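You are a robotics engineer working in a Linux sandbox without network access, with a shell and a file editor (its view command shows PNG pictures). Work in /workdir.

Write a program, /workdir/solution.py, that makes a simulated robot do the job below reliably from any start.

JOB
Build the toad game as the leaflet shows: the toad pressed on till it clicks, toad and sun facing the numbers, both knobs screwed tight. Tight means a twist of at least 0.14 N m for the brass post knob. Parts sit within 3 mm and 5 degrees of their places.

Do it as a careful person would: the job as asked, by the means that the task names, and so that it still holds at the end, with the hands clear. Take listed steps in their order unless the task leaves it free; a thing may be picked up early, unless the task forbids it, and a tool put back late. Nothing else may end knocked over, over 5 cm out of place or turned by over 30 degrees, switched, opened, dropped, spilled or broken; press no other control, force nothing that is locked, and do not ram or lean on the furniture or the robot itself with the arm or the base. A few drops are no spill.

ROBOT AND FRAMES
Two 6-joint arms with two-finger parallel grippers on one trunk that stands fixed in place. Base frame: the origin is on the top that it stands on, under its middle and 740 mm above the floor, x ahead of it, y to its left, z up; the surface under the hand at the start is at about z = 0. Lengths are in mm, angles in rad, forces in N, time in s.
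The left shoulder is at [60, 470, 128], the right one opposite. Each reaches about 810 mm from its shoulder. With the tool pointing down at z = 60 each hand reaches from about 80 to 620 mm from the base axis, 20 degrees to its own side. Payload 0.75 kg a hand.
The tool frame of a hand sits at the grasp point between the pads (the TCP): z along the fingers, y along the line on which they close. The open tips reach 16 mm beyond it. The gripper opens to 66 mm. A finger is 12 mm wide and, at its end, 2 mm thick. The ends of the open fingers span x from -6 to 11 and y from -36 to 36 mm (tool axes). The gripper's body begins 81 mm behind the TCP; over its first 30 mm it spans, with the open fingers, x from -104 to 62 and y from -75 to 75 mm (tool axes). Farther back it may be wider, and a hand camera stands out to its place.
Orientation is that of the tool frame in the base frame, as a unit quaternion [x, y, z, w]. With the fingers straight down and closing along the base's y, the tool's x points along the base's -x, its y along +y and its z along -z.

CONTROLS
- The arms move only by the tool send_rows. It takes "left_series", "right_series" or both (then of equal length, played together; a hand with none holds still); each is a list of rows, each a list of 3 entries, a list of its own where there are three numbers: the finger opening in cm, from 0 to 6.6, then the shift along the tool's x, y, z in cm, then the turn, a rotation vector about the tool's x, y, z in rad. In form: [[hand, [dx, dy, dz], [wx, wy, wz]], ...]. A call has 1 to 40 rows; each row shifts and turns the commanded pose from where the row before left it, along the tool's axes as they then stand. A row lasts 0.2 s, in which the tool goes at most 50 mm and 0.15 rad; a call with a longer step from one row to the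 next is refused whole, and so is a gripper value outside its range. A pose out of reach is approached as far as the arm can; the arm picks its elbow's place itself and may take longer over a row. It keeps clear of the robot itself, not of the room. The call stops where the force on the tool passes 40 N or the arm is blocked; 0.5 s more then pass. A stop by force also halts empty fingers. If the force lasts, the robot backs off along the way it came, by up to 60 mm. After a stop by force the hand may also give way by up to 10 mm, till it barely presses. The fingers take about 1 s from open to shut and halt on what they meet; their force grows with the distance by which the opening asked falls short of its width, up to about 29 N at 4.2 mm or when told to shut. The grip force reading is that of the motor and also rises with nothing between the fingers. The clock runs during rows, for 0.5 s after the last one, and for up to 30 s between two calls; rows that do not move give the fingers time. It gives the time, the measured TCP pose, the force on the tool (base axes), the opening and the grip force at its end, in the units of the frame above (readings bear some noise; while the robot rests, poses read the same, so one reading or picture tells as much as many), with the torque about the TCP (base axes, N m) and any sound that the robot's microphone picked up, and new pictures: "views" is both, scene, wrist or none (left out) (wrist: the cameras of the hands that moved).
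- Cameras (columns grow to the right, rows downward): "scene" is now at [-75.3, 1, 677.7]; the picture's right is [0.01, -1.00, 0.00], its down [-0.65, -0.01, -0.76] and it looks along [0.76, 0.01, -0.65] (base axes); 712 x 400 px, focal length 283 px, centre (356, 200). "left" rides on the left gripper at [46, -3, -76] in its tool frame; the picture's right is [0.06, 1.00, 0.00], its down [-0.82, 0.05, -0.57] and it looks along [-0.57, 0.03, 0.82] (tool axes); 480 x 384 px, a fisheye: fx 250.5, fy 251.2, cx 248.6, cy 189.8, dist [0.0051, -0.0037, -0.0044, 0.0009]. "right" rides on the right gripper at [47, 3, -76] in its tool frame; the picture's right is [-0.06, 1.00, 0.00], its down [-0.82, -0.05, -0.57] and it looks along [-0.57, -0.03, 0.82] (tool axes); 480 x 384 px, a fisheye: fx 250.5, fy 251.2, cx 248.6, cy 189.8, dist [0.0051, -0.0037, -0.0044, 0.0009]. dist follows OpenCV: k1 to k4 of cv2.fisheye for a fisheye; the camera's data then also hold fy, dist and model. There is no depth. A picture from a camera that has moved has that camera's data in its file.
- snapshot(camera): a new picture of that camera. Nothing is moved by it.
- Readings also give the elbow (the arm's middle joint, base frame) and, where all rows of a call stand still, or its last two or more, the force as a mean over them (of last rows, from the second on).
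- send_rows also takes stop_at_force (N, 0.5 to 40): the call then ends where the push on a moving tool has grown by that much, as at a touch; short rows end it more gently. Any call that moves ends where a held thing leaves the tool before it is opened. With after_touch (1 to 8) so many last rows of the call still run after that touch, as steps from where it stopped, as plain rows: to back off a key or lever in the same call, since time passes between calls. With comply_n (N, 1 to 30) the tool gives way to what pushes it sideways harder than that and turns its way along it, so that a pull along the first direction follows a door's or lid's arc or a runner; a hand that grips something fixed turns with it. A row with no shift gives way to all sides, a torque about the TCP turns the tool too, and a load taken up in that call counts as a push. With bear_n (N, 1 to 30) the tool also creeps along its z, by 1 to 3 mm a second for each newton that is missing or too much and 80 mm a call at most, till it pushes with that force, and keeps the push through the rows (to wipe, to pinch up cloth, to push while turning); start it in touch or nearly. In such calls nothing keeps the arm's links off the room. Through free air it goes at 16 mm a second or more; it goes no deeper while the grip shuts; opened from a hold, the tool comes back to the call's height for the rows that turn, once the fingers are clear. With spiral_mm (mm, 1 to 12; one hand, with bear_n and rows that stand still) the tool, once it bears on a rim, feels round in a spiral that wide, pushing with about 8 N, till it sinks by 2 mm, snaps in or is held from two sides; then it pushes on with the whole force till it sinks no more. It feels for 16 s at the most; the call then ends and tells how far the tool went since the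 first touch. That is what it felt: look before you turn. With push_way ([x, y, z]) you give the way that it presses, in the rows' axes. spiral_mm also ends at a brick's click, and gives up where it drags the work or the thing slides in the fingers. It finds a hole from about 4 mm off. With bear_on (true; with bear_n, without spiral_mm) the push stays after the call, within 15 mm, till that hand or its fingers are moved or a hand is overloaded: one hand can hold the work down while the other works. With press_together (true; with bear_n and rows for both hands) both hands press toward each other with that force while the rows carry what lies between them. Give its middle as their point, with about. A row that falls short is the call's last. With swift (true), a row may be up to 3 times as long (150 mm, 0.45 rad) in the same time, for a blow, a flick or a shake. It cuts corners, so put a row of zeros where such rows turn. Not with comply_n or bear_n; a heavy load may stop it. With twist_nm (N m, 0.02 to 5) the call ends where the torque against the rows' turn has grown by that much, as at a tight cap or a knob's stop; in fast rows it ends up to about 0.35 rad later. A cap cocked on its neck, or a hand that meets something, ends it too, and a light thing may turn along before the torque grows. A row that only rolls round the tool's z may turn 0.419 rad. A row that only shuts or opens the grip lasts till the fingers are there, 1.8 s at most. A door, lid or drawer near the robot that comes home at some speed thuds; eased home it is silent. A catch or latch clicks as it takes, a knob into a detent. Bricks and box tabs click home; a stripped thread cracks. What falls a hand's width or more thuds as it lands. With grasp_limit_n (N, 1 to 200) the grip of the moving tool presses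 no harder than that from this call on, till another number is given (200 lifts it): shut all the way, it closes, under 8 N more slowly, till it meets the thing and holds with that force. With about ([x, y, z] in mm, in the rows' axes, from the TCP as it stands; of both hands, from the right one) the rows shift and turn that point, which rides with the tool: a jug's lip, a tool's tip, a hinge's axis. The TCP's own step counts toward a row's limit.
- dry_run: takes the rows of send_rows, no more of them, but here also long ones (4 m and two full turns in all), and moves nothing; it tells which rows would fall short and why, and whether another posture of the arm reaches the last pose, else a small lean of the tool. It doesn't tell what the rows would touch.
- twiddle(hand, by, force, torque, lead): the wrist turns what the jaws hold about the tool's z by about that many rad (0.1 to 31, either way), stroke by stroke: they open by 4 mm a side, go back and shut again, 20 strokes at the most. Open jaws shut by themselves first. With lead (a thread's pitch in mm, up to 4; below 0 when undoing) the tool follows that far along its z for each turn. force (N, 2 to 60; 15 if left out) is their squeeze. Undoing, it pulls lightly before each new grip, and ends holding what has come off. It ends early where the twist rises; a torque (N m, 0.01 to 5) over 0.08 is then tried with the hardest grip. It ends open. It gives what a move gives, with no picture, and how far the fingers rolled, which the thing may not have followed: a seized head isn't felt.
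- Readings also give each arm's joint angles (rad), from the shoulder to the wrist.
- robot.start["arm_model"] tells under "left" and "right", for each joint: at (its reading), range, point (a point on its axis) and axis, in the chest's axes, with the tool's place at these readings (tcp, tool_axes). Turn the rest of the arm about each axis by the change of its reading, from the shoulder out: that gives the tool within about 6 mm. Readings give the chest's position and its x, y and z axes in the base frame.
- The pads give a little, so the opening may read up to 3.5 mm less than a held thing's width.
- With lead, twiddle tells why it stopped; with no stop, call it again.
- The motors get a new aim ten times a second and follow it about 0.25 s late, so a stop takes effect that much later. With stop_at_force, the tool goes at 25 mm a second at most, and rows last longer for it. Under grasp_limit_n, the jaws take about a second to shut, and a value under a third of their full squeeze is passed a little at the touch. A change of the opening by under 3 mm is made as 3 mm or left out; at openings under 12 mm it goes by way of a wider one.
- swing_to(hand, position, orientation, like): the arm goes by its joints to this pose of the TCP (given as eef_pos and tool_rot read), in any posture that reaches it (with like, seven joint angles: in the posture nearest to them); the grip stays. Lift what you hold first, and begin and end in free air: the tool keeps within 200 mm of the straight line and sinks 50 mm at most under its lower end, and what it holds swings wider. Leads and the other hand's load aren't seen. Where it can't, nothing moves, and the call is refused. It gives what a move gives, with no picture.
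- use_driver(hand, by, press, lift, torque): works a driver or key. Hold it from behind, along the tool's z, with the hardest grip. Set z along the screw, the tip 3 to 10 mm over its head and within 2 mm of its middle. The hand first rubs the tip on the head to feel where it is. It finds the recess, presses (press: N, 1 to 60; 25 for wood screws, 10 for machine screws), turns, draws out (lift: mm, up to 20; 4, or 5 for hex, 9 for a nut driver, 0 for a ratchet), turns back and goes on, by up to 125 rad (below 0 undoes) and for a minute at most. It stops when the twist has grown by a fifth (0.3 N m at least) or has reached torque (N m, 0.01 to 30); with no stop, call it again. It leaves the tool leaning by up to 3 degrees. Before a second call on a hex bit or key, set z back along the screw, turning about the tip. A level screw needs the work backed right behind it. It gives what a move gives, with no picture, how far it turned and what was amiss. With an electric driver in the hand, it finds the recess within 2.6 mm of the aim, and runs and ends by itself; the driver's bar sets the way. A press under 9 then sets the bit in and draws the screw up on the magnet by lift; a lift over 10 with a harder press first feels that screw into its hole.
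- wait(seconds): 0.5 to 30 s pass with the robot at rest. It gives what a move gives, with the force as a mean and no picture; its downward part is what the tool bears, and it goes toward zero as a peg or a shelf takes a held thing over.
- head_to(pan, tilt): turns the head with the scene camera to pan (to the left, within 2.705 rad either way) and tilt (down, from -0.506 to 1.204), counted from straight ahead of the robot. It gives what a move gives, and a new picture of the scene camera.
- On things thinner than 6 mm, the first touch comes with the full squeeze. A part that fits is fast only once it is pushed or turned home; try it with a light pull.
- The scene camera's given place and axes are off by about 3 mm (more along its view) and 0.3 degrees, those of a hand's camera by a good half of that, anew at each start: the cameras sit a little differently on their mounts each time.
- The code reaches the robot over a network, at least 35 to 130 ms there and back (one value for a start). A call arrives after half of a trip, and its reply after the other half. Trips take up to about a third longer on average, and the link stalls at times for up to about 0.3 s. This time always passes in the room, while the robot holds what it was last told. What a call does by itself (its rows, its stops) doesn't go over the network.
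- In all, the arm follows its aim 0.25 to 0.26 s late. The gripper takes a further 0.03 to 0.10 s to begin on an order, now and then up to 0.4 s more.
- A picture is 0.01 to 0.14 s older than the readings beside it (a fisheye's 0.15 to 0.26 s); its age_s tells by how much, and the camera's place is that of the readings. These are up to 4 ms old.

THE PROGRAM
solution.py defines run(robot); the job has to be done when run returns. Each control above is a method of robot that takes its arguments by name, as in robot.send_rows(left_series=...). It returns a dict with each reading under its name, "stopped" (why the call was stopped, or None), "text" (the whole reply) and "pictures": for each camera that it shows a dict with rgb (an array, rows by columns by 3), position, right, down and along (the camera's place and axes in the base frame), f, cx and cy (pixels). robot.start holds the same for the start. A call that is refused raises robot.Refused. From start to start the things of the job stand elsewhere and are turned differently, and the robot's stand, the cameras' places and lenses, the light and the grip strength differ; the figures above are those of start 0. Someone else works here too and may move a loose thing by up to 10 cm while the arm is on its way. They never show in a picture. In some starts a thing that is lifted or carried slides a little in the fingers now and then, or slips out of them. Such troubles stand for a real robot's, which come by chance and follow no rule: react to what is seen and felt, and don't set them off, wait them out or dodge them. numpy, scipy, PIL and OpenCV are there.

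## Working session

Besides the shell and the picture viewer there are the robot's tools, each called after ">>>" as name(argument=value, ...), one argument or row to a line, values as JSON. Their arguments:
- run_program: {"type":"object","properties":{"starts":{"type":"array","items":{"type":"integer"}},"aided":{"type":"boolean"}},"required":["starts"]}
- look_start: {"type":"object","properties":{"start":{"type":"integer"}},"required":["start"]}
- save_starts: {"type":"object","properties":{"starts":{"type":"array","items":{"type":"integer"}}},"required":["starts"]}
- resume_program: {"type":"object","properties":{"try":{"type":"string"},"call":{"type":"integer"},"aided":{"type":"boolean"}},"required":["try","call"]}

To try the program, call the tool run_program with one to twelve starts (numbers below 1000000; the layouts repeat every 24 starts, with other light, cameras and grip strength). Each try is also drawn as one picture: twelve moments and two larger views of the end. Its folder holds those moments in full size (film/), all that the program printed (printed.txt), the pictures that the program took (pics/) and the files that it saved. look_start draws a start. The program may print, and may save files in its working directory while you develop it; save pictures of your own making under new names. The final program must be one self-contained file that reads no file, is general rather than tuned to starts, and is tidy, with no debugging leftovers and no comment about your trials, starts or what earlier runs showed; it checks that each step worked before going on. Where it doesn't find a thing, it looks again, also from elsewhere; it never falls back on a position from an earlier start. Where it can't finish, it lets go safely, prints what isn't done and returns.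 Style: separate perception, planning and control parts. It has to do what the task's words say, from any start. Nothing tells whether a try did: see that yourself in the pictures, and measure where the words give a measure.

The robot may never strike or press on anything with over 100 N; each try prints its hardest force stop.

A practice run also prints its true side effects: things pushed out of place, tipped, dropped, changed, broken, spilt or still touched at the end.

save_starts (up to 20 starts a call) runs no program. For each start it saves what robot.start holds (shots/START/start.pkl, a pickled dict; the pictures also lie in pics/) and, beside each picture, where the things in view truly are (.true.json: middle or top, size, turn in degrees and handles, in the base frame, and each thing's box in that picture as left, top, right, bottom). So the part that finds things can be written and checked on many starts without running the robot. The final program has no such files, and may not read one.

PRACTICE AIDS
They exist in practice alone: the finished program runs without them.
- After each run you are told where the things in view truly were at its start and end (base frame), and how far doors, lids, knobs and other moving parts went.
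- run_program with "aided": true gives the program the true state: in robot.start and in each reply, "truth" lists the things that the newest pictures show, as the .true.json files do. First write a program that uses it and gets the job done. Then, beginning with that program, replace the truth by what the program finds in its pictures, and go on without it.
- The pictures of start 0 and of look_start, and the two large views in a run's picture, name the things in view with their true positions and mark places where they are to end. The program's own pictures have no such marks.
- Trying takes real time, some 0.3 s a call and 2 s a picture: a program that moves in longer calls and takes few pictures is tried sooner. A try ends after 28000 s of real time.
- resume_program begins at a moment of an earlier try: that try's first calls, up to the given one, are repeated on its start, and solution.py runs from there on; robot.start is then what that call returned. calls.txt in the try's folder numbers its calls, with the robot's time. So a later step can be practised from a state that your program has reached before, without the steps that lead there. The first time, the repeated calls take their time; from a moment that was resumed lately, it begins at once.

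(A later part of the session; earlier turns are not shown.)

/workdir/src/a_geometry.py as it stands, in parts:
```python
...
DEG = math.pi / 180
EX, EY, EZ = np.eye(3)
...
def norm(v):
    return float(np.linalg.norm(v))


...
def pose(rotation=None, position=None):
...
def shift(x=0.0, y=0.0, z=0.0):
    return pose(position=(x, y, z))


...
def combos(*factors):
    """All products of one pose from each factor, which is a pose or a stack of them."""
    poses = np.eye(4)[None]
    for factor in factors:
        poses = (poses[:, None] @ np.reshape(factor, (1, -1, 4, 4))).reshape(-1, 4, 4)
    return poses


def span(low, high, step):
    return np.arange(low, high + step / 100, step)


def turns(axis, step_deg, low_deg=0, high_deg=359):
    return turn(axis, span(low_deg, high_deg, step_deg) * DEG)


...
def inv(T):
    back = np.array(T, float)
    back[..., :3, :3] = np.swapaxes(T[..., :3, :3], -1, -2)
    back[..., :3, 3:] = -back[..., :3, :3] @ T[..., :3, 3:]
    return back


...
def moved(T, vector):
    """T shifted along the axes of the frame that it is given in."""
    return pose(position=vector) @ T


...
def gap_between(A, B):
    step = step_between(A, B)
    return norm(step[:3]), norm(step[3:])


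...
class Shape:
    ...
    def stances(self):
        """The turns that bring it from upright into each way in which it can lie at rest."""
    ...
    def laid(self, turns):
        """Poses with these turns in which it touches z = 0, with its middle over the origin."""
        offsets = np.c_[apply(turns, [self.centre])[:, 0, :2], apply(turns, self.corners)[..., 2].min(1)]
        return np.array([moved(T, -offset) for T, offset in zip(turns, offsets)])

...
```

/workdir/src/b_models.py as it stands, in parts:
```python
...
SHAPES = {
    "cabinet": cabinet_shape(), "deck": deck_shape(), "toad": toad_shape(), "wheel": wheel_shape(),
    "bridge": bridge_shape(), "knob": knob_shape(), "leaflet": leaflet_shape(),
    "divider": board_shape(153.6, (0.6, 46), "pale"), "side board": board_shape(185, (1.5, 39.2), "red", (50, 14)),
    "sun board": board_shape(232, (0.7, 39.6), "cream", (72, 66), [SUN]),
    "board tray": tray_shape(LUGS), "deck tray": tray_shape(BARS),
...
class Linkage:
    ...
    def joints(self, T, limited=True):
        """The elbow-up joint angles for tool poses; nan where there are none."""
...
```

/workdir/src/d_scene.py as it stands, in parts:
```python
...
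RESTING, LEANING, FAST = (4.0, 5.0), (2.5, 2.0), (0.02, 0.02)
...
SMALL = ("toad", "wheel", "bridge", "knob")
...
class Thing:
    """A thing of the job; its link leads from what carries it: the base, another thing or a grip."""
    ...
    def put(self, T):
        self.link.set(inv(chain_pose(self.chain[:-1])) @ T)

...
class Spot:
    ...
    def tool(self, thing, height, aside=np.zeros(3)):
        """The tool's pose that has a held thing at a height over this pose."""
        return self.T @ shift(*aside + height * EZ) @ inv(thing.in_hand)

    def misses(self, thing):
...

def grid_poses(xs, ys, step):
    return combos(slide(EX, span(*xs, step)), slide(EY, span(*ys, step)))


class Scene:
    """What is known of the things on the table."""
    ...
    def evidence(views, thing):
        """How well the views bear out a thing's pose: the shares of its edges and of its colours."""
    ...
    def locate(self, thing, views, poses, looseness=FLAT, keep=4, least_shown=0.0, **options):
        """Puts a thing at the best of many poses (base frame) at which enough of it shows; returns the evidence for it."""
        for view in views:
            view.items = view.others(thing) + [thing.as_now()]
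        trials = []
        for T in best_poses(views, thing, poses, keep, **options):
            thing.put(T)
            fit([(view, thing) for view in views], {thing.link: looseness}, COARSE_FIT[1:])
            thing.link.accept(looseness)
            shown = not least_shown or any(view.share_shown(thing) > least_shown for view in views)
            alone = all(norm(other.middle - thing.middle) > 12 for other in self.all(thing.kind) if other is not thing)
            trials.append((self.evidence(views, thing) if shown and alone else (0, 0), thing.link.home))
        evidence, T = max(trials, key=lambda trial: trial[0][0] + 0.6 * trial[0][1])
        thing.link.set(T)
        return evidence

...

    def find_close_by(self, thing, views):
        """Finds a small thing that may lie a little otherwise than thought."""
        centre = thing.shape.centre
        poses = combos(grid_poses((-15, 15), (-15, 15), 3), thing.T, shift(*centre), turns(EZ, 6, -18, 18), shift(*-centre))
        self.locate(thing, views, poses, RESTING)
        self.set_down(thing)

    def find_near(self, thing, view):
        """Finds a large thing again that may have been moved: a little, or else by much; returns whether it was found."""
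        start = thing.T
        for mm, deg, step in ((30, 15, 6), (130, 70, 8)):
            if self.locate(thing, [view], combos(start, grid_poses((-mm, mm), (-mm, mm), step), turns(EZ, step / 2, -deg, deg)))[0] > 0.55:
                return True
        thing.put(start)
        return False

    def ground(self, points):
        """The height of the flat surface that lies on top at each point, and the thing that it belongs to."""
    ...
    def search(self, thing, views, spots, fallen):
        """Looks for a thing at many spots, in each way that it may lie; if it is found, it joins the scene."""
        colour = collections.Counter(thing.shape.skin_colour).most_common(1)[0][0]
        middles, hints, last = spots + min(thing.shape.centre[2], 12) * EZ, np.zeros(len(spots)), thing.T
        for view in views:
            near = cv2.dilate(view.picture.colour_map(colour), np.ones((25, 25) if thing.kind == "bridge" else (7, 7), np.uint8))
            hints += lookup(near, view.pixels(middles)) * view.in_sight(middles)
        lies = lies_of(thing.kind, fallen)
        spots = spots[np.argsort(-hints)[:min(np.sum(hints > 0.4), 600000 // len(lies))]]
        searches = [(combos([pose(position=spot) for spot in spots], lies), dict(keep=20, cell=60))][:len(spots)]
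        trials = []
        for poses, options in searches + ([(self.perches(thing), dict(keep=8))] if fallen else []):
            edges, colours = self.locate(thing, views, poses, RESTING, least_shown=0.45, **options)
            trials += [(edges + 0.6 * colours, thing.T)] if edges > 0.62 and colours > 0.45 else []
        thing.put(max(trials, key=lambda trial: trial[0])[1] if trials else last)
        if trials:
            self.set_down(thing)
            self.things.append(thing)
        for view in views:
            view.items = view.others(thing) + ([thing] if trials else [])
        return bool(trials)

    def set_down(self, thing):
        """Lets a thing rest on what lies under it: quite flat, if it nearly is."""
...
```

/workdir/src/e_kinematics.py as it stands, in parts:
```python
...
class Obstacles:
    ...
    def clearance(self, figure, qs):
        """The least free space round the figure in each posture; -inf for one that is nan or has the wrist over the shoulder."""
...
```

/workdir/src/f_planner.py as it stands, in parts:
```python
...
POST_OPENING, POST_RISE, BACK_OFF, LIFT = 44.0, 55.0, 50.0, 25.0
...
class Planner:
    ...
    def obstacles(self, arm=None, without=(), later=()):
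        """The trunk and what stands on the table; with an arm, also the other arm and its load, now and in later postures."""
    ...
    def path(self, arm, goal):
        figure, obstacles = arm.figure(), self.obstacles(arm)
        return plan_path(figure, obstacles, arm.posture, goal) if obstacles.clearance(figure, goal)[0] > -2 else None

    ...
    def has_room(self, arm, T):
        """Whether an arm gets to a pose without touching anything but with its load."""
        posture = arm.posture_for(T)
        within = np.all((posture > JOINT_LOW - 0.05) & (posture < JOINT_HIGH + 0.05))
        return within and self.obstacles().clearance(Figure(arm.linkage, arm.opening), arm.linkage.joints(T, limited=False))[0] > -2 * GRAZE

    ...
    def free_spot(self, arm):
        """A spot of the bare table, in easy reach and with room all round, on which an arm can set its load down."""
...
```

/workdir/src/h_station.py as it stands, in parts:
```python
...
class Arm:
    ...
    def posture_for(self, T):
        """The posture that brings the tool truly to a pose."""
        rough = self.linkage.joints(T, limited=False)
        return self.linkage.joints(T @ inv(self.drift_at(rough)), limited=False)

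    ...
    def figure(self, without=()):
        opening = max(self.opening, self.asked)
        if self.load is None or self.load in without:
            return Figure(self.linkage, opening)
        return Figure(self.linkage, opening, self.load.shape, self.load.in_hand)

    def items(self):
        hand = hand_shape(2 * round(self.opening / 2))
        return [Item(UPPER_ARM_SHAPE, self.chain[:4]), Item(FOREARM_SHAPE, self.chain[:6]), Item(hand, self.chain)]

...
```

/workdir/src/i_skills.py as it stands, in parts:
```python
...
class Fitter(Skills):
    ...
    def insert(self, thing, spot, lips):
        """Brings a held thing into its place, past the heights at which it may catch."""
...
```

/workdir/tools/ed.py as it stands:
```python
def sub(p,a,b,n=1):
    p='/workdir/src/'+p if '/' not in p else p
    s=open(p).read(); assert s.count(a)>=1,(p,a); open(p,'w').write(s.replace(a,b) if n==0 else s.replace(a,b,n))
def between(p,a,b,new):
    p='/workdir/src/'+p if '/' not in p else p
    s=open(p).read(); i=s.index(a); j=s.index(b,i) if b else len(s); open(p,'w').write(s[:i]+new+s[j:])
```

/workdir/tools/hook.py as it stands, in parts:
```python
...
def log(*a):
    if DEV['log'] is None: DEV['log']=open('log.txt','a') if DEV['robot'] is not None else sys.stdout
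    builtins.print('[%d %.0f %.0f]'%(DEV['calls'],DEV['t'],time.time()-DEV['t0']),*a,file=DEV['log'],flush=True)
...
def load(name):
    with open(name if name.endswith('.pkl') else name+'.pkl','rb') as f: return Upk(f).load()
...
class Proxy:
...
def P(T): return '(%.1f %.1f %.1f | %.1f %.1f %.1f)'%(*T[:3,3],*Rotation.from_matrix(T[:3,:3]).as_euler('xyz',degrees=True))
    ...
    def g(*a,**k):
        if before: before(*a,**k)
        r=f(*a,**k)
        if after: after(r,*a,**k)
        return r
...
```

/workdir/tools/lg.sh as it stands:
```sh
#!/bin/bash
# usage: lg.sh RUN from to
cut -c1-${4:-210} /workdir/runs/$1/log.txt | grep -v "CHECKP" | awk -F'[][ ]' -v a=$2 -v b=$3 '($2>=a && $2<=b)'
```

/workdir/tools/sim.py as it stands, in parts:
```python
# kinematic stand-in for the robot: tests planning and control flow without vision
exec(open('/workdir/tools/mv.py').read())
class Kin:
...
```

```bash
cd /workdir; cat src/e_kinematics.py | sed -n 75,149p; cat > /tmp/b3.py <<'E'
exec(open('/workdir/tools/mv.py').read())
J=load('/workdir/runs/061_start261/c780'); pl=J.planner; L,R=J.station.arms
print(L.posture,R.posture,P(L.T),P(R.T))
th=L.load; spot=pl.free_spot(L)
h=next((height for height in span(0, 60, 3) if pl.has_room(L, spot.tool(th, height - 6))), 60); print(h,P(spot.T))
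goal=L.posture_for(spot.tool(th,h+LIFT)); print(goal, L.linkage.joints(spot.tool(th,h+LIFT)))
ob=pl.obstacles(L); print(ob.clearance(L.figure(),goal),ob.clearance(L.figure(),L.posture), pl.obstacles().clearance(L.figure(),goal))
print(pl.path(L,goal))
E
python3 /tmp/b3.py
```

```text
    def floor(self, points):
        """The height of the highest surface over or under each point."""
        heights = np.zeros(len(points))
        for back, shape, _ in self.groups:
            tops, down = apply(back, np.c_[points[:, :2], np.full(len(points), 400.0)]), -back[None, :3, 2]
            for solid in shape.solids:
                near = np.flatnonzero(np.linalg.norm(np.cross(tops - solid.centre, down), axis=1) < solid.radius)
                enter, leave = solid.crossing(tops[near], down)
                local, met = tops[near] + enter[:, None] * down, enter < leave
                for x, y, radius, _, _ in shape.holes:
                    met &= np.hypot(local[:, 0] - x, local[:, 1] - y) > radius
                heights[near[met]] = np.maximum(heights[near[met]], 400 - enter[met])
        return heights

    def clearance(self, figure, qs):
        """The least free space round the figure in each posture; -inf for one that is nan or has the wrist over the shoulder."""
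        qs = np.atleast_2d(qs)
        least = np.full(len(qs), -np.inf)
        valid = np.flatnonzero(np.isfinite(qs).all(1) & (Linkage.outreach(qs) > 70))
        for k in range(0, len(valid), 64):
            batch = valid[k:k + 64]
            least[batch] = self.gaps(figure.centres(qs[batch]), figure.radii).min(1)
        return least


def joint_distance(a, b):
    """About how far the arm's farthest point travels between two postures."""
    return np.linalg.norm((a - b) * JOINT_WEIGHT, axis=-1)


def joint_line(a, b, spacing=10.0):
    return np.linspace(a, b, math.ceil(joint_distance(a, b) / spacing) + 2)


def plan_path(figure, obstacles, start, goal, margin=16.0, rounds=400):
    """Postures from start to goal between which straight joint moves are free; None if none are found.

    The margin fades in from what the two ends have themselves.
    """
    at_start, at_goal = np.minimum(obstacles.clearance(figure, np.array([start, goal])) - 1.0, margin)

    def free(a, b):
        line = joint_line(a, b)
        needed = np.minimum(margin, np.minimum(at_start + 0.12 * joint_distance(line, start), at_goal + 0.12 * joint_distance(line, goal)))
        return all(np.all(obstacles.clearance(figure, line[k::step]) >= needed[k::step]) for k, step in ((2, 4), (0, 4), (1, 2)))

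    def raised(q):
        postures = figure.linkage.joints(np.array([moved(figure.linkage.tool(q), h * EZ) for h in (40, 80, 130)]))
        return [p for p in (*postures, q - (0, 0.12, 0, 0, 0, 0), q - (0, 0.3, 0, 0, 0, 0)) if np.isfinite(p).all()]

    if free(start, goal):
        return [start, goal]
    random = np.random.default_rng(0)
    trees = [[[start]], [[goal]]]
    seeds = [q for pair in itertools.zip_longest(raised(start), raised(goal)) for q in pair if q is not None]
    for k in range(rounds):
        spread = np.array([0.3, 0.25, 0.3, 0.4, 0.3, 0.5]) * (1 + k / 100)
        sample = start + random.random() * (goal - start) + spread * random.normal(size=6) - (0, 0.25, 0, 0, 0, 0)
        sample = seeds[k] if k < len(seeds) else np.clip(sample, JOINT_LOW, JOINT_HIGH)
        if obstacles.clearance(figure, sample)[0] < min(margin, max(at_start, at_goal)):
            continue
        branches = []
        for tree in trees:
            nearest = sorted(tree, key=lambda branch: joint_distance(branch[-1], sample))[:2]
            branches.append(next((branch + [sample] for branch in nearest if free(branch[-1], sample)), None))
            tree += [branches[-1]] if branches[-1] else []
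        if all(branches):
            path, k = branches[0] + branches[1][-2::-1], 0
            while k < len(path) - 2:
                if free(path[k], path[k + 2]):
                    del path[k + 1]
                else:
                    k += 1
            return path
    return None
[0.98 0.44 1.19 0.27 0.54 0.04] [ 0.   -0.4   1.93 -0.    1.61  0.  ] (395.0 -82.0 247.6 | -151.6 51.9 148.3) (298.6 -470.0 240.1 | -179.8 0.2 179.9)
0.0 (326.0 506.3 34.1 | 135.7 -61.7 -110.8)
[-0.28  0.43  1.93  0.27  1.75 -2.56] [-0.28  0.43  1.93  0.27  1.75 -2.56]
[-8.03] [40.] [-8.03]
None
```

```bash
cd /workdir; tools/lg.sh 061_start238 500 640 210 | grep -v "true \|slow swing"; echo; tools/lg.sh 061_start238 880 1040 210 | grep -v "slow swing"
```

```text
[503 645 969] lowered (1.39 -0.82 -0.49 | 0.16 0.12 -0.09) [0.4 0.2 0.7]
[507 647 975] watch x 0.7..1.2 y -0.3..0.3 z 1.8..2.5 | x 0.1..0.5 y -0.0..0.5 z 1.3..1.5 [0.91 0.95]
[509 649 979] lowered (2.03 0.54 -2.12 | -0.05 0.21 0.10) [ 0.4 -0.1  4.1]
[509 649 979] INSERTED deck x 0.3..0.6 y -0.6..-0.2 z 0.0..0.9
[515 654 987] watch x 0.3..0.6 y -0.6..-0.2 z 0.0..0.9 | x 0.4..0.4 y -1.0..-1.0 z 0.1..1.3 [0.9  0.95]
[515 654 989] sight deck True [0.9  0.95] (434.8 -51.3 58.7 | 0.2 -0.1 88.3) x 0.4..0.4 y -1.0..-1.0 z 0.1..1.3
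[515 654 989] ===== ferry knob
[516 654 992] table [('cabinet', 0.91), ('deck tray', 0.93), ('leaflet', 0.82), ('board tray', 0.92)]
[516 654 1009] ROUTE knob right rest 27.4 pad[ 2  1 13] lean30 w25 (367.5 -10.0 66.0 | 0.0 0.0 -90.0) None
[520 679 1028] sight knob True [0.9  0.84] (635.4 -402.7 5.0 | 0.0 0.0 -0.3) 
[523 683 1032] sight knob True [0.92 0.85] (635.3 -402.9 5.0 | 0.0 -0.0 -0.3) 
[528 688 1037] fingers 0 [24.2]
[531 690 1042] sight knob True [0.91 0.89] (633.1 -402.3 29.2 | -0.7 1.2 -0.6) 
[531 690 1058] ROUTE knob right rest 25.5 pad[ 5  2 13] lean31 w24 (367.5 -7.5 66.0 | 0.0 0.0 60.0) None
[534 711 1085] sight knob True [0.84 0.94] (367.3 -6.8 94.0 | -0.2 -0.1 60.2) 
[537 716 1094] sight knob True [0.86 0.93] (367.5 -6.3 92.4 | 1.0 -0.4 59.9) 
[537 716 1094] observed 2 x 0.1..0.1 y 1.5..1.7 z 26.3..26.3 (-0.83 -0.60 -2.18 | 0.81 -0.01 0.80) [0.92 0.96]
[543 722 1102] lowered (1.32 0.32 -2.07 | -0.47 0.23 -0.08) [0.7 1.1 6.6]
[546 725 1114] ROUTE knob left rest 12.5 pad[ 0 -3 13] lean20 w25 (315.0 217.5 0.0 | 0.0 0.0 -165.0) None
[551 745 1128] sight knob True [0.89 0.95] (369.3 -6.7 66.0 | -0.0 0.1 59.5) 
[552 746 1130] settle miss left 3.8 [-0.2 -0.8  3.7] [-0.9  2.1  1.8] q [ 1.07  0.53  1.24 -0.2   1.07 -2.53] dq [ 1. -9.  5. -0. -8.  0.] bias [-2. -2. -1. -1.  3.  2.]
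[554 748 1131] sight knob True [0.9  0.95] (369.2 -7.4 66.0 | -0.1 0.0 59.9) 
[556 750 1134] fingers 0 [25.7]
[557 752 1136] REPLY send_rows stopped in row 4 (left hand): the held thing left the tool; the commanded pose is now the measured one | ["left joints allow a turn about the tool's z of: [0.349, -5.585]", 'stopp
[557 752 1136] PRINT Trouble: the knob slipped out of the left hand.
[562 757 1141] table [('cabinet', 0.91), ('deck tray', 0.93), ('leaflet', 0.84), ('board tray', 0.89)]
[566 765 1152] search knob True (368.2 -3.8 66.0 | 0.0 0.0 -130.0) [0.8 0.8]
[569 772 1166] search knob True (368.1 -3.7 66.4 | -3.8 1.5 -135.4) [0.86 0.73]
[569 772 1175] ROUTE knob left rest 12.8 pad[ 1  2 13] lean20 w25 (315.0 217.5 0.0 | 0.0 0.0 -165.0) None
[575 807 1204] sight knob True [0.9  0.96] (367.5 -3.9 66.8 | -3.9 1.5 -135.4) 
[578 810 1207] sight knob True [0.88 0.96] (368.0 -3.9 67.4 | -3.5 1.3 -135.4) 
[583 815 1211] fingers 0 [25.7]
[586 818 1215] sight knob True [0.81 0.93] (367.1 -5.2 90.7 | -2.4 0.2 -135.4) 
[586 818 1220] ROUTE knob left rest 10.7 pad[ 1  2 12] lean18 w26 (315.0 217.5 0.0 | 0.0 0.0 15.0) None
[586 818 1223] free spot (285.0 250.0 0.0 | 0.0 0.0 64.6)
[589 834 1244] sight knob True [0.8  0.96] (285.8 249.0 24.6 | -2.7 1.2 64.6) 
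[592 842 1261] in hand (-0.75 -1.54 1.09 | -3.88 3.28 -0.12)
[592 842 1261] sight knob True [0.79 0.96] (285.1 247.0 24.0 | -5.0 3.3 65.3) 
[592 842 1261] observed 2 x -2.7..-2.2 y -1.4..-0.6 z 23.9..24.0 (0.20 0.54 0.93 | 0.10 0.08 -0.42) None
[599 851 1276] lowered (0.02 -0.26 -4.94 | -0.10 -0.08 0.18) [-5.   4.7  8.7]
[602 855 1280] ===== build_in toad
[604 856 1282] table [('cabinet', 0.89), ('deck tray', 0.93), ('leaflet', 0.82), ('board tray', 0.9)]
[604 856 1283] ROUTE toad right fit 3.2 pad[ 0  0 14] lean20 w45 (403.6 -50.4 66.0 | 0.0 0.0 88.8) None
[608 864 1291] sight toad True [0.75 0.94] (619.1 -266.7 5.0 | 0.0 -0.0 91.0) 
[609 866 1293] settle miss right 2.9 [-0.7 -2.2 -1.7] [-6.9 -3.2 -0.1] q [ 0.39  0.69  1.17 -0.15  0.97  0.45] dq [-3. -2. 10. -1. -5. 11.] bias [ 0.  3. -3. -2.  2.  5.]
[611 867 1295] sight toad True [0.68 0.92] (619.2 -265.8 5.0 | 0.0 -0.0 91.6) 
[614 871 1299] fingers 0 [41.6]
[617 873 1303] in hand (0.00 -0.00 0.00 | 0.00 0.00 0.00)
[617 873 1303] sight toad True [0.73 0.92] (615.4 -265.8 24.7 | 2.2 -0.1 92.3) 
[617 873 1303] ROUTE toad right fit 2.0 pad[ 0 -1 14] lean22 w42 (403.5 -50.3 66.0 | 0.0 -0.0 88.7) None
[620 880 1313] in hand (0.00 0.00 0.00 | 0.00 0.00 0.00)
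[620 880 1313] sight toad True [0.71 0.94] (401.7 -52.4 93.6 | 0.8 0.5 86.8) 
[627 895 1363] in hand (0.90 -1.26 2.08 | 0.31 0.49 -4.13)
[627 895 1364] sight toad True [0.65 0.92] (402.6 -51.6 91.8 | 0.6 1.6 82.4) 
[627 895 1364] observed 3 x -4.5..1.5 y -1.4..4.0 z 24.7..26.5 (0.79 -0.43 -0.76 | 0.61 1.79 1.52) [0.9  0.95]
[634 927 1398] watch x 0.3..0.4 y 0.1..0.2 z 14.5..14.7 | x 0.4..0.6 y -0.3..-0.1 z 15.2..15.7 [0.48 0.91]
[639 932 1405] lowered (-2.42 0.90 -5.31 | -0.52 -0.70 -0.21) [-1.6  1.8 10.5]

[883 1241 1876] watch x -0.5..-0.4 y -0.1..0.1 z 11.7..11.8 | x 0.8..0.8 y 0.5..0.8 z 11.8..12.2 [0.81 0.74]
[888 1246 1884] lowered (0.14 0.34 -0.17 | 0.04 0.01 0.05) [0.9 0.6 2.1]
[892 1248 1890] watch x 0.1..0.1 y -0.3..-0.3 z 2.2..2.2 | x -0.2..-0.1 y -0.1..0.2 z 0.2..1.6 [0.81 0.74]
[895 1251 1896] lowered (0.96 0.30 -1.78 | -0.04 0.36 0.33) [-7.7 -5.6  1.7]
[895 1251 1896] INSERTED bridge x 0.5..0.6 y -0.5..-0.1 z -0.7..-0.3
[901 1255 1904] watch x 0.5..0.6 y -0.5..-0.1 z -0.7..-0.3 | x 0.1..0.2 y -0.7..-0.1 z -0.2..-0.0 [0.81 0.8 ]
[901 1255 1906] sight bridge True [0.81 0.8 ] (478.2 -121.1 66.3 | -0.2 0.1 88.0) x 0.1..0.2 y -0.8..-0.2 z -0.1..-0.1
[901 1255 1906]   true cabinet [429.0, -48.0, 59.0] 89.0 0 [0.0, 117.0] believed (433.9 -50.2 0.0 | 0.0 -0.0 88.4) [434. -50.  58.]
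[901 1255 1906]   true bridge [476.0, 21.0, 84.0] 89.0 0 [66.0, 103.0] believed (481.6 18.5 66.2 | 0.1 -0.1 -91.4) [482.  19.  84.]
[901 1255 1906]   true bridge [474.0, -118.0, 84.0] 89.0 0 [66.0, 103.0] believed (477.7 -121.2 66.4 | -0.1 0.1 88.5) [ 478. -121.   85.]
[901 1255 1906] ===== build_in sun board
[902 1255 1908] table [('cabinet', 0.89), ('deck tray', 0.94), ('leaflet', 0.87), ('board tray', 0.92)]
[902 1255 1908] ROUTE sun board left fit 2.8 pad[ 0  0 94] lean30 w6 (334.7 -48.7 66.0 | -0.0 -0.0 88.9) None
[906 1266 1918] sight sun board True [0.95 0.74] (403.4 251.5 5.0 | -0.0 -0.0 90.1) 
[907 1268 1920] settle miss left 3.0 [2.1 1.5 1.4] [ 0.8 -0.3  2.4] q [0.29 0.08 1.91 0.56 1.06 1.6 ] dq [-4.  0. -6. -5.  2.  1.] bias [ 1. -2.  0. -1. -0.  1.]
[909 1269 1922] sight sun board True [0.87 0.83] (403.5 250.7 5.0 | -0.0 -0.0 90.5) 
[914 1274 1928] fingers 0 [4.9]
[917 1276 1933] sight sun board True [0.9  0.54] (403.9 248.1 33.8 | -0.1 1.5 90.6) 
[917 1276 1933] ROUTE sun board left fit 2.4 pad[ 0  0 88] lean28 w5 (334.8 -48.4 66.0 | -0.0 -0.0 88.8) None
[920 1282 1942] sight sun board True [0.91 0.65] (334.7 -48.3 120.2 | 0.1 -0.2 88.4) 
[927 1297 1970] in hand (-0.32 0.18 -1.68 | 0.11 -0.25 0.12)
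[927 1297 1971] sight sun board True [0.86 0.81] (334.4 -43.7 114.7 | -0.1 -1.3 88.4) 
[927 1297 1971] observed 3 x 5.2..5.3 y -0.8..0.4 z 46.1..51.3 (-0.35 -0.61 0.01 | -0.03 0.11 0.13) [0.89 0.8 ]
[934 1305 1983] watch x 0.4..0.4 y -0.5..-0.3 z 42.2..42.8 | x 0.2..0.2 y -0.2..0.1 z 42.3..42.9 [0.78 0.73]
[939 1310 1993] lowered (-1.12 -0.17 0.09 | 0.03 0.03 0.03) [ 6.9 -9.6  1.3]
[943 1312 2001] watch x 0.9..0.9 y -0.3..-0.2 z 32.3..32.4 | x -0.4..-0.4 y -0.4..0.1 z 36.0..37.6 [0.87 0.71]
[950 1318 2012] watch x 0.2..0.2 y 0.0..0.4 z 42.8..43.1 | x -0.3..-0.3 y 0.1..0.3 z 42.9..43.8 [0.84 0.81]
[955 1323 2024] lowered (0.28 -0.36 0.83 | -0.03 0.10 0.10) [ 2.5 -2.9  1.9]
[959 1325 2032] watch x -0.8..-0.8 y -0.6..-0.2 z 32.2..32.6 | x -1.4..-1.4 y -0.3..0.1 z 32.1..34.3 [0.87 0.8 ]
[967 1332 2050] lowered (4.54 -1.17 -5.98 | 0.41 1.07 0.03) [ 2.8 -2.1 11.8]
[967 1332 2050] INSERTED sun board x -2.8..-2.8 y -2.2..-1.5 z 2.9..7.3
[973 1336 2063] watch x -2.8..-2.8 y -2.2..-1.5 z 2.9..7.3 | x -1.9..-1.8 y -0.7..-0.4 z 1.2..7.4 [0.89 0.89]
[973 1336 2064] sight sun board True [0.89 0.89] (334.5 -50.2 69.8 | -0.0 1.3 88.8) x -1.6..-1.5 y -0.7..-0.4 z 1.1..6.4
[973 1336 2064] PRINT Trouble: the sun board does not sit in its place.
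[974 1336 2067] table [('cabinet', 0.87), ('deck tray', 0.93), ('leaflet', 0.84), ('board tray', 0.92)]
[974 1336 2067] ROUTE sun board right fit 1.2 pad[ 0  0 94] lean15 w6 (334.4 -49.1 66.0 | -0.0 -0.0 88.8) None
[979 1350 2079] sight sun board True [0.92 0.9 ] (333.5 -48.4 70.9 | 0.5 1.8 89.0) x 0.5..0.6 y 0.8..1.5 z 1.3..8.5
[982 1353 2083] sight sun board True [0.94 0.93] (334.7 -50.3 70.2 | -0.1 -0.4 88.8) x -1.3..-1.3 y -0.3..0.0 z 3.3..5.1
[986 1357 2088] fingers 0 [4.9]
[989 1360 2093] sight sun board True [0.9  0.95] (333.5 -49.6 120.9 | -0.4 -2.1 88.7) x -0.9..-0.8 y 1.2..1.2 z 50.7..59.1
[989 1360 2093] ROUTE sun board right fit 1.0 pad[ 2  0 95] lean13 w5 (334.7 -48.8 66.0 | 0.0 -0.0 88.7) None
[992 1364 2099] sight sun board True [0.91 0.95] (333.8 -47.9 120.3 | 0.1 -0.2 89.0) x 0.8..0.8 y 0.2..1.5 z 53.9..54.7
[1000 1386 2138] in hand (0.00 0.00 0.00 | 0.00 0.00 0.00)
[1000 1386 2138] sight sun board True [0.85 0.87] (333.5 -47.9 115.7 | 0.5 2.7 89.3) x 0.3..0.6 y 0.1..2.5 z 44.2..55.2
[1000 1386 2138] observed 3 x 0.3..0.6 y 0.1..2.5 z 44.2..55.2 (1.74 -0.05 3.22 | 0.09 -1.03 -0.20) [0.86 0.76]
[1006 1394 2151] watch x -0.4..-0.4 y 0.3..0.5 z 42.1..42.5 | x -0.5..-0.5 y 0.3..0.5 z 42.0..42.8 [0.72 0.96]
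[1011 1399 2158] lowered (-0.42 0.37 -0.77 | -0.01 0.04 -0.01) [1.  0.9 2.6]
[1015 1401 2162] watch x -0.6..-0.6 y -0.4..-0.4 z 33.6..33.7 | x -2.9..-2.8 y -0.6..0.1 z 31.1..31.6 [0.89 0.98]
[1023 1408 2176] lowered (-0.41 0.47 -2.44 | -0.25 0.21 -0.21) [ 1.   0.1 10.7]
[1023 1408 2176] INSERTED sun board x -0.7..-0.7 y -1.3..-0.7 z -0.7..0.2
[1029 1413 2187] watch x -0.7..-0.7 y -1.3..-0.7 z -0.7..0.2 | x -0.1..-0.1 y -0.6..-0.2 z -0.5..0.5 [0.9  0.91]
[1029 1413 2188] sight sun board True [0.9  0.91] (335.3 -48.2 66.0 | -0.4 0.3 88.9) x -0.1..-0.0 y -0.6..-0.2 z -0.7..0.6
[1029 1413 2188]   true cabinet [429.0, -48.0, 59.0] 89.0 0 [0.0, 117.0] believed (433.9 -50.2 -0.0 | 0.0 -0.0 88.8) [434. -50.  58.]
[1029 1413 2188]   true sun board [330.0, -45.0, 119.0] 89.0 0 [66.0, 172.0] believed (334.9 -48.1 66.0 | 0.0 -0.0 88.8) [335. -48. 119.]
[1029 1413 2188] ===== build_in side board
[1030 1413 2190] table [('cabinet', 0.86), ('deck tray', 0.94), ('leaflet', 0.83), ('board tray', 0.92)]
[1030 1413 2190] ROUTE side board left fit 1.3 pad[ 0  0 41] lean15 w6 (436.6 71.4 66.0 | -0.0 0.0 178.7) None
[1030 1413 2191] ROUTE side board left hand over 9.9 pad[76  0 27] lean30 w6 (399.7 -90.6 174.4 | -20.8 -0.4 85.5) pad[ 0  0 41] lean15 w6
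[1030 1413 2191] ROUTE side board left fit 1.3 pad[ 0  0 41] lean15 w6 (436.6 71.4 66.0 | -0.0 0.0 178.7) None
[1030 1413 2191] ROUTE side board left hand over 9.9 pad[76  0 27] lean30 w6 (399.7 -90.6 174.4 | -20.8 -0.4 85.5) pad[ 0  0 41] lean15 w6
[1030 1413 2191] ROUTE side board left fit 1.3 pad[ 0  0 41] lean15 w6 (436.6 71.4 66.0 | -0.0 0.0 178.7) None
[1034 1426 2200] sight side board True [0.93 0.86] (449.2 252.6 5.0 | -0.0 0.0 90.1) 
[1037 1429 2204] sight side board True [0.92 0.91] (450.0 252.6 5.0 | 0.0 -0.0 90.4) 
```

```bash
cd /workdir; python3 - <<'E'
import sys; sys.path.insert(0,'/workdir/tools')
from ed import *
sub('d_scene.py','''        return self.T @ shift(*aside + height * EZ) @ inv(thing.in_hand)
''','''        return moved(self.T @ shift(*aside), height * EZ) @ inv(thing.in_hand)
''')
between('d_scene.py','''    def find_close_by(self, thing, views):''','''    def find_near(self, thing, view):''','''    def find_close_by(self, thing, views):
        """Finds a small thing that may lie a little otherwise than thought, or on another of its sides."""
        shape, middle = thing.shape, thing.middle
        near = combos(grid_poses((-15, 15), (-15, 15), 3), thing.T, shift(*shape.centre), turns(EZ, 6, -18, 18), shift(*-shape.centre))
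        spots = combos(grid_poses((-12, 12), (-12, 12), 3), shift(*middle[:2], self.ground(middle[None])[0][0]))
        trials = [(merit(self.evidence(views, thing)) + 0.04, thing.T)]
        trials.append((merit(self.locate(thing, views, near, RESTING)), thing.T))
        for stance in shape.stances():
            poses = combos(spots, shape.laid(combos(turns(EZ, 10), stance)))
            trials.append((merit(self.locate(thing, views, poses, RESTING, keep=2, least_shown=0.45)) - 0.04, thing.T))
        thing.put(max(trials, key=lambda trial: trial[0])[1])
        self.set_down(thing)

''')
sub('d_scene.py','''def grid_poses(xs, ys, step):''','''def merit(evidence):
    edges, colours = evidence
    return edges + 0.6 * colours


def grid_poses(xs, ys, step):''')
sub('d_scene.py','''key=lambda trial: trial[0][0] + 0.6 * trial[0][1])''','''key=lambda trial: merit(trial[0]))''')
sub('d_scene.py','''            trials += [(edges + 0.6 * colours, thing.T)] if''','''            trials += [(merit((edges, colours)), thing.T)] if''')
sub('d_scene.py','''        if trials:
            self.set_down(thing)
            self.things.append(thing)
''','''        if trials:
            if thing.kind == "bridge" or fallen and thing.kind in SMALL:
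                self.find_close_by(thing, views)
            self.set_down(thing)
            self.things.append(thing)
''')
E
grep -n "def between" -A8 tools/ed.py; sed -n '/def find_close_by/,/def ground/p' src/d_scene.py; cat tools/mv.py
grep -h "sight \(toad\|wheel\|knob\|bridge\)" runs/05[0-7]*/log.txt runs/061*/log.txt | python3 -c "
import sys,re,numpy as np,collections
d=collections.defaultdict(list)
for l in sys.stdin:
    m=re.search(r'sight (\w+) (\w+) \[([0-9.]+) +([0-9.]+) *\] \((\S+) (\S+) (\S+)',l)
    if m and (float(m[7])<8 or 64<float(m[7])<69): d[m[1]].append(float(m[3]))
for k,v in d.items(): print(k,len(v),np.percentile(v,[0,2,10,25,50,75]).round(2))
"
```

```text
4:def between(p,a,b,new):
5-    p='/workdir/src/'+p if '/' not in p else p
6-    s=open(p).read(); i=s.index(a); j=s.index(b,i) if b else len(s); open(p,'w').write(s[:i]+new+s[j:])
    def find_close_by(self, thing, views):
        """Finds a small thing that may lie a little otherwise than thought, or on another of its sides."""
        shape, middle = thing.shape, thing.middle
        near = combos(grid_poses((-15, 15), (-15, 15), 3), thing.T, shift(*shape.centre), turns(EZ, 6, -18, 18), shift(*-shape.centre))
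        spots = combos(grid_poses((-12, 12), (-12, 12), 3), shift(*middle[:2], self.ground(middle[None])[0][0]))
        trials = [(merit(self.evidence(views, thing)) + 0.04, thing.T)]
        trials.append((merit(self.locate(thing, views, near, RESTING)), thing.T))
        for stance in shape.stances():
            poses = combos(spots, shape.laid(combos(turns(EZ, 10), stance)))
            trials.append((merit(self.locate(thing, views, poses, RESTING, keep=2, least_shown=0.45)) - 0.04, thing.T))
        thing.put(max(trials, key=lambda trial: trial[0])[1])
        self.set_down(thing)

    def find_near(self, thing, view):
        """Finds a large thing again that may have been moved: a little, or else by much; returns whether it was found."""
        start = thing.T
        for mm, deg, step in ((30, 15, 6), (130, 70, 8)):
            if self.locate(thing, [view], combos(start, grid_poses((-mm, mm), (-mm, mm), step), turns(EZ, step / 2, -deg, deg)))[0] > 0.55:
                return True
        thing.put(start)
        return False

    def ground(self, points):
import glob
for _f in sorted(glob.glob('/workdir/src/*.py'))+['/workdir/tools/hook.py']: exec(compile(open(_f).read(),_f,'exec'))
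def tool_of(st,h): return pose(Rotation.from_quat(st[h+'_tool_rot']).as_matrix(),st[h+'_eef_pos'])
def onplane(pic,T,px,axis,val):
    r=pic.rays(px)@T[:3,:3].T; t=(val-T[axis,3])/r[...,axis]; return T[:3,3]+t[...,None]*r
def gridded(pic,s=2,roi=None,gamma=0.5,step=20):
    x0,y0,w,h=roi or (0,0,pic.width,pic.height)
    im=(255*(pic.rgb[y0:y0+h,x0:x0+w,::-1]/255.)**gamma).astype(np.uint8); im=cv2.resize(im,None,fx=s,fy=s,interpolation=cv2.INTER_CUBIC)
    for x in range(-(-x0//step)*step,x0+w,step):
        cv2.putText(im,str(x),(int((x-x0+.5)*s)-10,10),0,0.33,(0,255,255),1)
        for y in range(-(-y0//step)*step,y0+h,step): cv2.circle(im,(int((x-x0+.5)*s),int((y-y0+.5)*s)),1,(0,0,255),-1)
    for y in range(-(-y0//step)*step,y0+h,step): cv2.putText(im,str(y),(0,int((y-y0+.5)*s)+4),0,0.33,(0,255,255),1)
    return im
def rectify(v,T,a,b,axes='xz',at=0.0,s=4,gamma=.7,step=10):
    A,B=np.meshgrid(np.arange(a[0],a[1],1/s),np.arange(b[1],b[0],-1/s)); Q=np.full(A.shape+(3,),float(at)); Q[...,'xyz'.index(axes[0])]=A; Q[...,'xyz'.index(axes[1])]=B
    im=cv2.remap(v.picture.rgb[:,:,::-1].copy(),v.pixels(apply(T,Q)).astype(np.float32),None,cv2.INTER_CUBIC); im=(255*(im/255.)**gamma).astype(np.uint8)
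    for x in range(int(np.ceil(a[0]/step))*step,a[1],step):
        for y in range(int(np.ceil(b[0]/step))*step,b[1],step): cv2.circle(im,(int((x-a[0])*s),int((b[1]-y)*s)),2 if x%(5*step)==0 and y%(5*step)==0 else 1,(255,0,0) if x==0 or y==0 else (0,255,0),-1)
    return im
def zoom(v,thing,size=110,s=3,gamma=.75,lines=True,items=None):
    u=v.pixels(thing.middle if hasattr(thing,'middle') else thing)
    return draw(v,s,gamma,(u[0]-size/2,u[1]-size/2,size,size),(items or [thing]) if lines else [])
def truth_poses(things):
    out=[]
    for t in things:
        k=KN.get(t['name']) or ('board tray' if t['centre'][1]>0 else 'deck tray'); sh=SHAPES[k]; c=t['centre']
        T=flat(c[0],c[1],t['yaw']*DEG,t['foot_top_z'][0])@shift(-sh.centre[0],-sh.centre[1])
        out.append((k,T,t['tilt']))
    return out
def layout(s):
    th={}
    for n in (s%24,s%24+24):
      for f in glob.glob(f'/workdir/shots/{n}/pics/000_*.true.json'):
        for t in json.load(open(f))['things']:
            if not any(k[0]==t['name'] and norm(np.subtract(k[1],t['centre']))<4 for k in th): th[(t['name'],tuple(t['centre']))]=t
    out=truth_poses(th.values()); ks=[o[0] for o in out]; get=lambda k:[o[1] for o in out if o[0]==k][0]
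    if 'board tray' not in ks: out.append(('board tray',get('sun board')@shift(0,-122,-5),0))
    if 'deck tray' not in ks: out.append(('deck tray',get('deck')@shift(0,-50,-23),0))
    if 'leaflet' not in ks: out.append(('leaflet',flat(200,0,90*DEG),0))
    return out
class Fake:
    Refused=Exception
    def __init__(s,n): s.start=pickle.load(open(f'/workdir/shots/{n}/start.pkl','rb'))
    def snapshot(s,camera): return s.start
def bundle(pairs,free,build,Pm,names,spreads,sd=2.0):
    from scipy.spatial import cKDTree
    col={l:6*k for k,l in enumerate(free)}; n=6*len(free); N=n+len(names); P0=dict(Pm)
    stiff=np.concatenate([np.r_[np.broadcast_to(mm,3),np.broadcast_to(dg,3)*DEG] for mm,dg in free.values()])**-2.0
    for sp in spreads:
        sh=build(Pm); Dp=[]
        for k in names:
            Q=dict(Pm); Q[k]+=0.01; s2=build(Q); d,j=cKDTree(s2.point).query(sh.point); dd=(s2.point[j]-sh.point)/0.01; dd[d>0.05]=0; Dp.append(dd)
        Dp=np.array(Dp); H=np.diag(np.r_[stiff,np.full(len(names),sd**-2)]); g=np.r_[stiff*np.concatenate([step_between(l.T,l.home) for l in free]),[(P0[k]-Pm[k])/sd**2 for k in names]]; ee=[]
        for v,it,tag in pairs:
            if tag: it.shape=sh
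        for v,it,tag in pairs:
            m=EdgeMatch(v,it)
            if not len(m.points): continue
            m.seek(math.ceil(2.5*sp)); miss,share,local=m.residuals(sp); cam=v.T
            pull=np.einsum('ni,nij->nj',m.normal,v.picture.slopes(local))@cam[:3,:3].T
            Jm=np.zeros((len(miss),N)); link_slopes(it.chain,1,apply(cam,local),pull,col,Jm); link_slopes(v.chain,-1,apply(cam,local),pull,col,Jm)
            if tag: Jm[:,n:]=np.einsum('knj,nj->nk',Dp[:,m.index],pull@it.T[:3,:3]); ee.append(support([m]))
            W=Jm.T*(share*m.extent/(10*sp**2)); H+=W@Jm; g+=W@miss
        C=np.linalg.inv(H); st=C@g
        for l,k in col.items(): l.T=l.T@step_pose(st[k:k+6])
        for k,d in zip(names,st[n:]): Pm[k]+=float(d)
    sh=build(Pm)
    for v,it,tag in pairs:
        if tag: it.shape=sh
    print('support %.2f'%np.mean(ee),' '.join('%s=%.2f(%.2f)'%(k,Pm[k],s) for k,s in zip(names,np.sqrt(np.diag(C)[n:]))))
knob 216 [0.04 0.69 0.76 0.8  0.84 0.88]
toad 98 [0.08 0.21 0.62 0.68 0.72 0.75]
wheel 74 [0.01 0.16 0.77 0.81 0.85 0.87]
bridge 177 [0.36 0.68 0.73 0.77 0.82 0.86]
```

```bash
cd /workdir; cat > /tmp/b4.py <<'E'
exec(open('/workdir/tools/mv.py').read())
import re
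runs=sys.argv[1:]
for R in runs:
    for l in open(R+'/log.txt'):
        m=re.search(r'^\[(\d+) .*sight (toad|wheel|knob|bridge) True \[([0-9.]+) +([0-9.]+) *\] \((\S+) (\S+) (\S+) \| (\S+) (\S+) (\S+)\)',l)
        if not m or not (float(m[7])<20 or 64<float(m[7])<69) or float(m[3])>0.76: continue
        try: v=load(R+'/v%03d'%int(m[1]))
        except Exception: continue
        T=pose(Rotation.from_euler('xyz',[float(m[k]) for k in (8,9,10)],degrees=True).as_matrix(),[float(m[k]) for k in (5,6,7)])
        same=[i for i in v.items if isinstance(i,Thing) and i.kind==m[2]]
        if not same: continue
        old=min(same,key=lambda t:(not t.held,norm(t.T[:3,3]-T[:3,3])))
        sc=Scene(); th=Thing(m[2],T); v.items=[i for i in v.items if i is not old]+[th]; sc.things=[i for i in v.items if isinstance(i,Thing)]
        e0=sc.evidence([v],th); t=time.time(); sc.find_close_by(th,[v]); e1=sc.evidence([v],th)
        d=min((gap_between(T@S,th.T) for S in th.shape.symmetries),key=lambda g:g[1])
        print(R[-8:],m[1],m[2],np.round(e0,2),np.round(e1,2),'moved %.1f %.0f'%(d[0],d[1]/DEG),'%.1fs'%(time.time()-t),'<<<<' if d[0]>4 or d[1]>10*DEG else '',flush=True)
E
(timeout 550 python3 /tmp/b4.py runs/061_start2{61,38,50,52} > /tmp/o1.txt 2>&1 &) ; timeout 550 python3 /tmp/b4.py runs/061_start2{55,58} runs/057_start2{16,22,27,30} > /tmp/o2.txt 2>&1; cat /tmp/o1.txt /tmp/o2.txt; python3 -c "
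exec(open('/workdir/tools/mv.py').read())
print({k:len(SHAPES[k].stances()) for k in SMALL})"
```

```text
start261 442 knob [0.77 0.92] [0.84 0.92] moved 3.4 5 2.5s 
start261 445 knob [0.75 0.91] [0.82 0.89] moved 2.7 3 2.8s 
start261 473 toad [0.62 0.9 ] [0.61 0.9 ] moved 0.1 1 5.7s 
start261 476 toad [0.62 0.95] [0.63 0.95] moved 0.4 3 5.4s 
start261 679 bridge [0.7  0.93] [0.7  0.93] moved 0.0 0 1.0s 
start261 684 bridge [0.67 0.99] [0.88 0.95] moved 9.3 173 1.0s <<<<
start261 689 bridge [0.61 0.96] [0.82 0.95] moved 9.8 173 1.1s <<<<
start261 692 bridge [0.52 0.87] [0.6  0.96] moved 11.4 172 1.0s <<<<
start238 608 toad [0.66 0.93] [0.72 0.94] moved 0.9 1 5.1s 
start238 611 toad [0.65 0.92] [0.56 0.92] moved 1.1 1 5.5s 
start238 686 toad [0.7 0.9] [0.5  0.88] moved 1.7 1 6.0s 
start238 760 bridge [0.69 0.93] [0.77 0.94] moved 2.5 6 1.1s 
start238 763 bridge [0.74 0.9 ] [0.61 0.9 ] moved 0.9 0 1.2s 
start238 822 bridge [0.65 0.96] [0.76 0.96] moved 1.6 4 1.3s 
start238 825 bridge [0.55 0.94] [0.77 0.95] moved 3.0 3 1.0s 
start250 431 knob [0.69 0.95] [0.79 0.99] moved 2.2 10 2.5s <<<<
start250 434 knob [0.72 0.91] [0.65 0.9 ] moved 0.6 3 2.4s 
start250 462 toad [0.67 0.9 ] [0.64 0.92] moved 0.4 0 5.3s 
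start250 465 toad [0.61 0.91] [0.6  0.91] moved 1.0 1 5.9s 
start250 543 toad [0.64 0.93] [0.68 0.92] moved 2.8 1 6.4s 
start250 628 bridge [0.64 0.95] [0.81 0.96] moved 5.4 5 1.2s <<<<
start250 682 bridge [0.66 0.9 ] [0.73 0.9 ] moved 0.7 1 1.2s 
start250 920 knob [0.69 0.95] [0.68 0.96] moved 0.2 1 2.6s 
start252 416 knob [0.69 0.92] [0.66 0.92] moved 0.2 0 2.4s 
start252 576 bridge [0.54 0.93] [0.78 0.94] moved 3.1 4 1.2s 
start252 579 bridge [0.72 0.95] [0.34 0.9 ] moved 1.2 1 1.1s 
start255 479 toad [0.59 0.88] [0.74 0.89] moved 2.2 3 5.2s 
start255 482 toad [0.73 0.85] [0.73 0.85] moved 0.0 0 5.9s 
start255 512 toad [0.61 0.95] [0.69 0.93] moved 2.8 1 6.0s 
start255 515 toad [0.64 0.94] [0.56 0.95] moved 0.9 2 5.6s 
start255 561 toad [0.78 0.84] [0.63 0.79] moved 1.7 1 6.7s 
start255 668 bridge [0.7  0.97] [0.79 0.97] moved 3.1 3 1.3s 
start255 671 bridge [0.66 0.94] [0.35 0.91] moved 1.2 1 1.1s 
start258 463 toad [0.38 0.88] [0.58 0.94] moved 2.6 0 5.3s 
start258 466 toad [0.63 0.93] [0.53 0.94] moved 0.6 1 5.2s 
start258 508 toad [0.68 0.94] [0.72 0.95] moved 2.5 2 5.8s 
start258 635 bridge [0.74 0.9 ] [0.79 0.91] moved 3.6 3 1.4s 
start216 454 toad [0.7  0.94] [0.73 0.93] moved 0.7 0 5.9s 
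start216 457 toad [0.7  0.95] [0.7  0.95] moved 0.0 0 5.5s 
start222 479 toad [0.72 0.92] [0.66 0.92] moved 0.9 0 5.3s 
start222 482 toad [0.65 0.93] [0.68 0.93] moved 0.5 1 5.3s 
start222 511 toad [0.71 0.93] [0.73 0.93] moved 0.3 0 5.0s 
start222 514 toad [0.62 0.92] [0.63 0.92] moved 0.1 0 4.3s 
start227 413 toad [0.67 0.91] [0.69 0.91] moved 1.0 2 3.5s 
start227 416 toad [0.68 0.94] [0.61 0.93] moved 0.6 1 3.5s 
start227 529 bridge [0.78 0.93] [0.78 0.93] moved 0.0 0 0.9s 
start230 435 knob [0.75 0.93] [0.8  0.95] moved 2.5 4 1.9s 
{'toad': 11, 'wheel': 3, 'bridge': 3, 'knob': 4}
```

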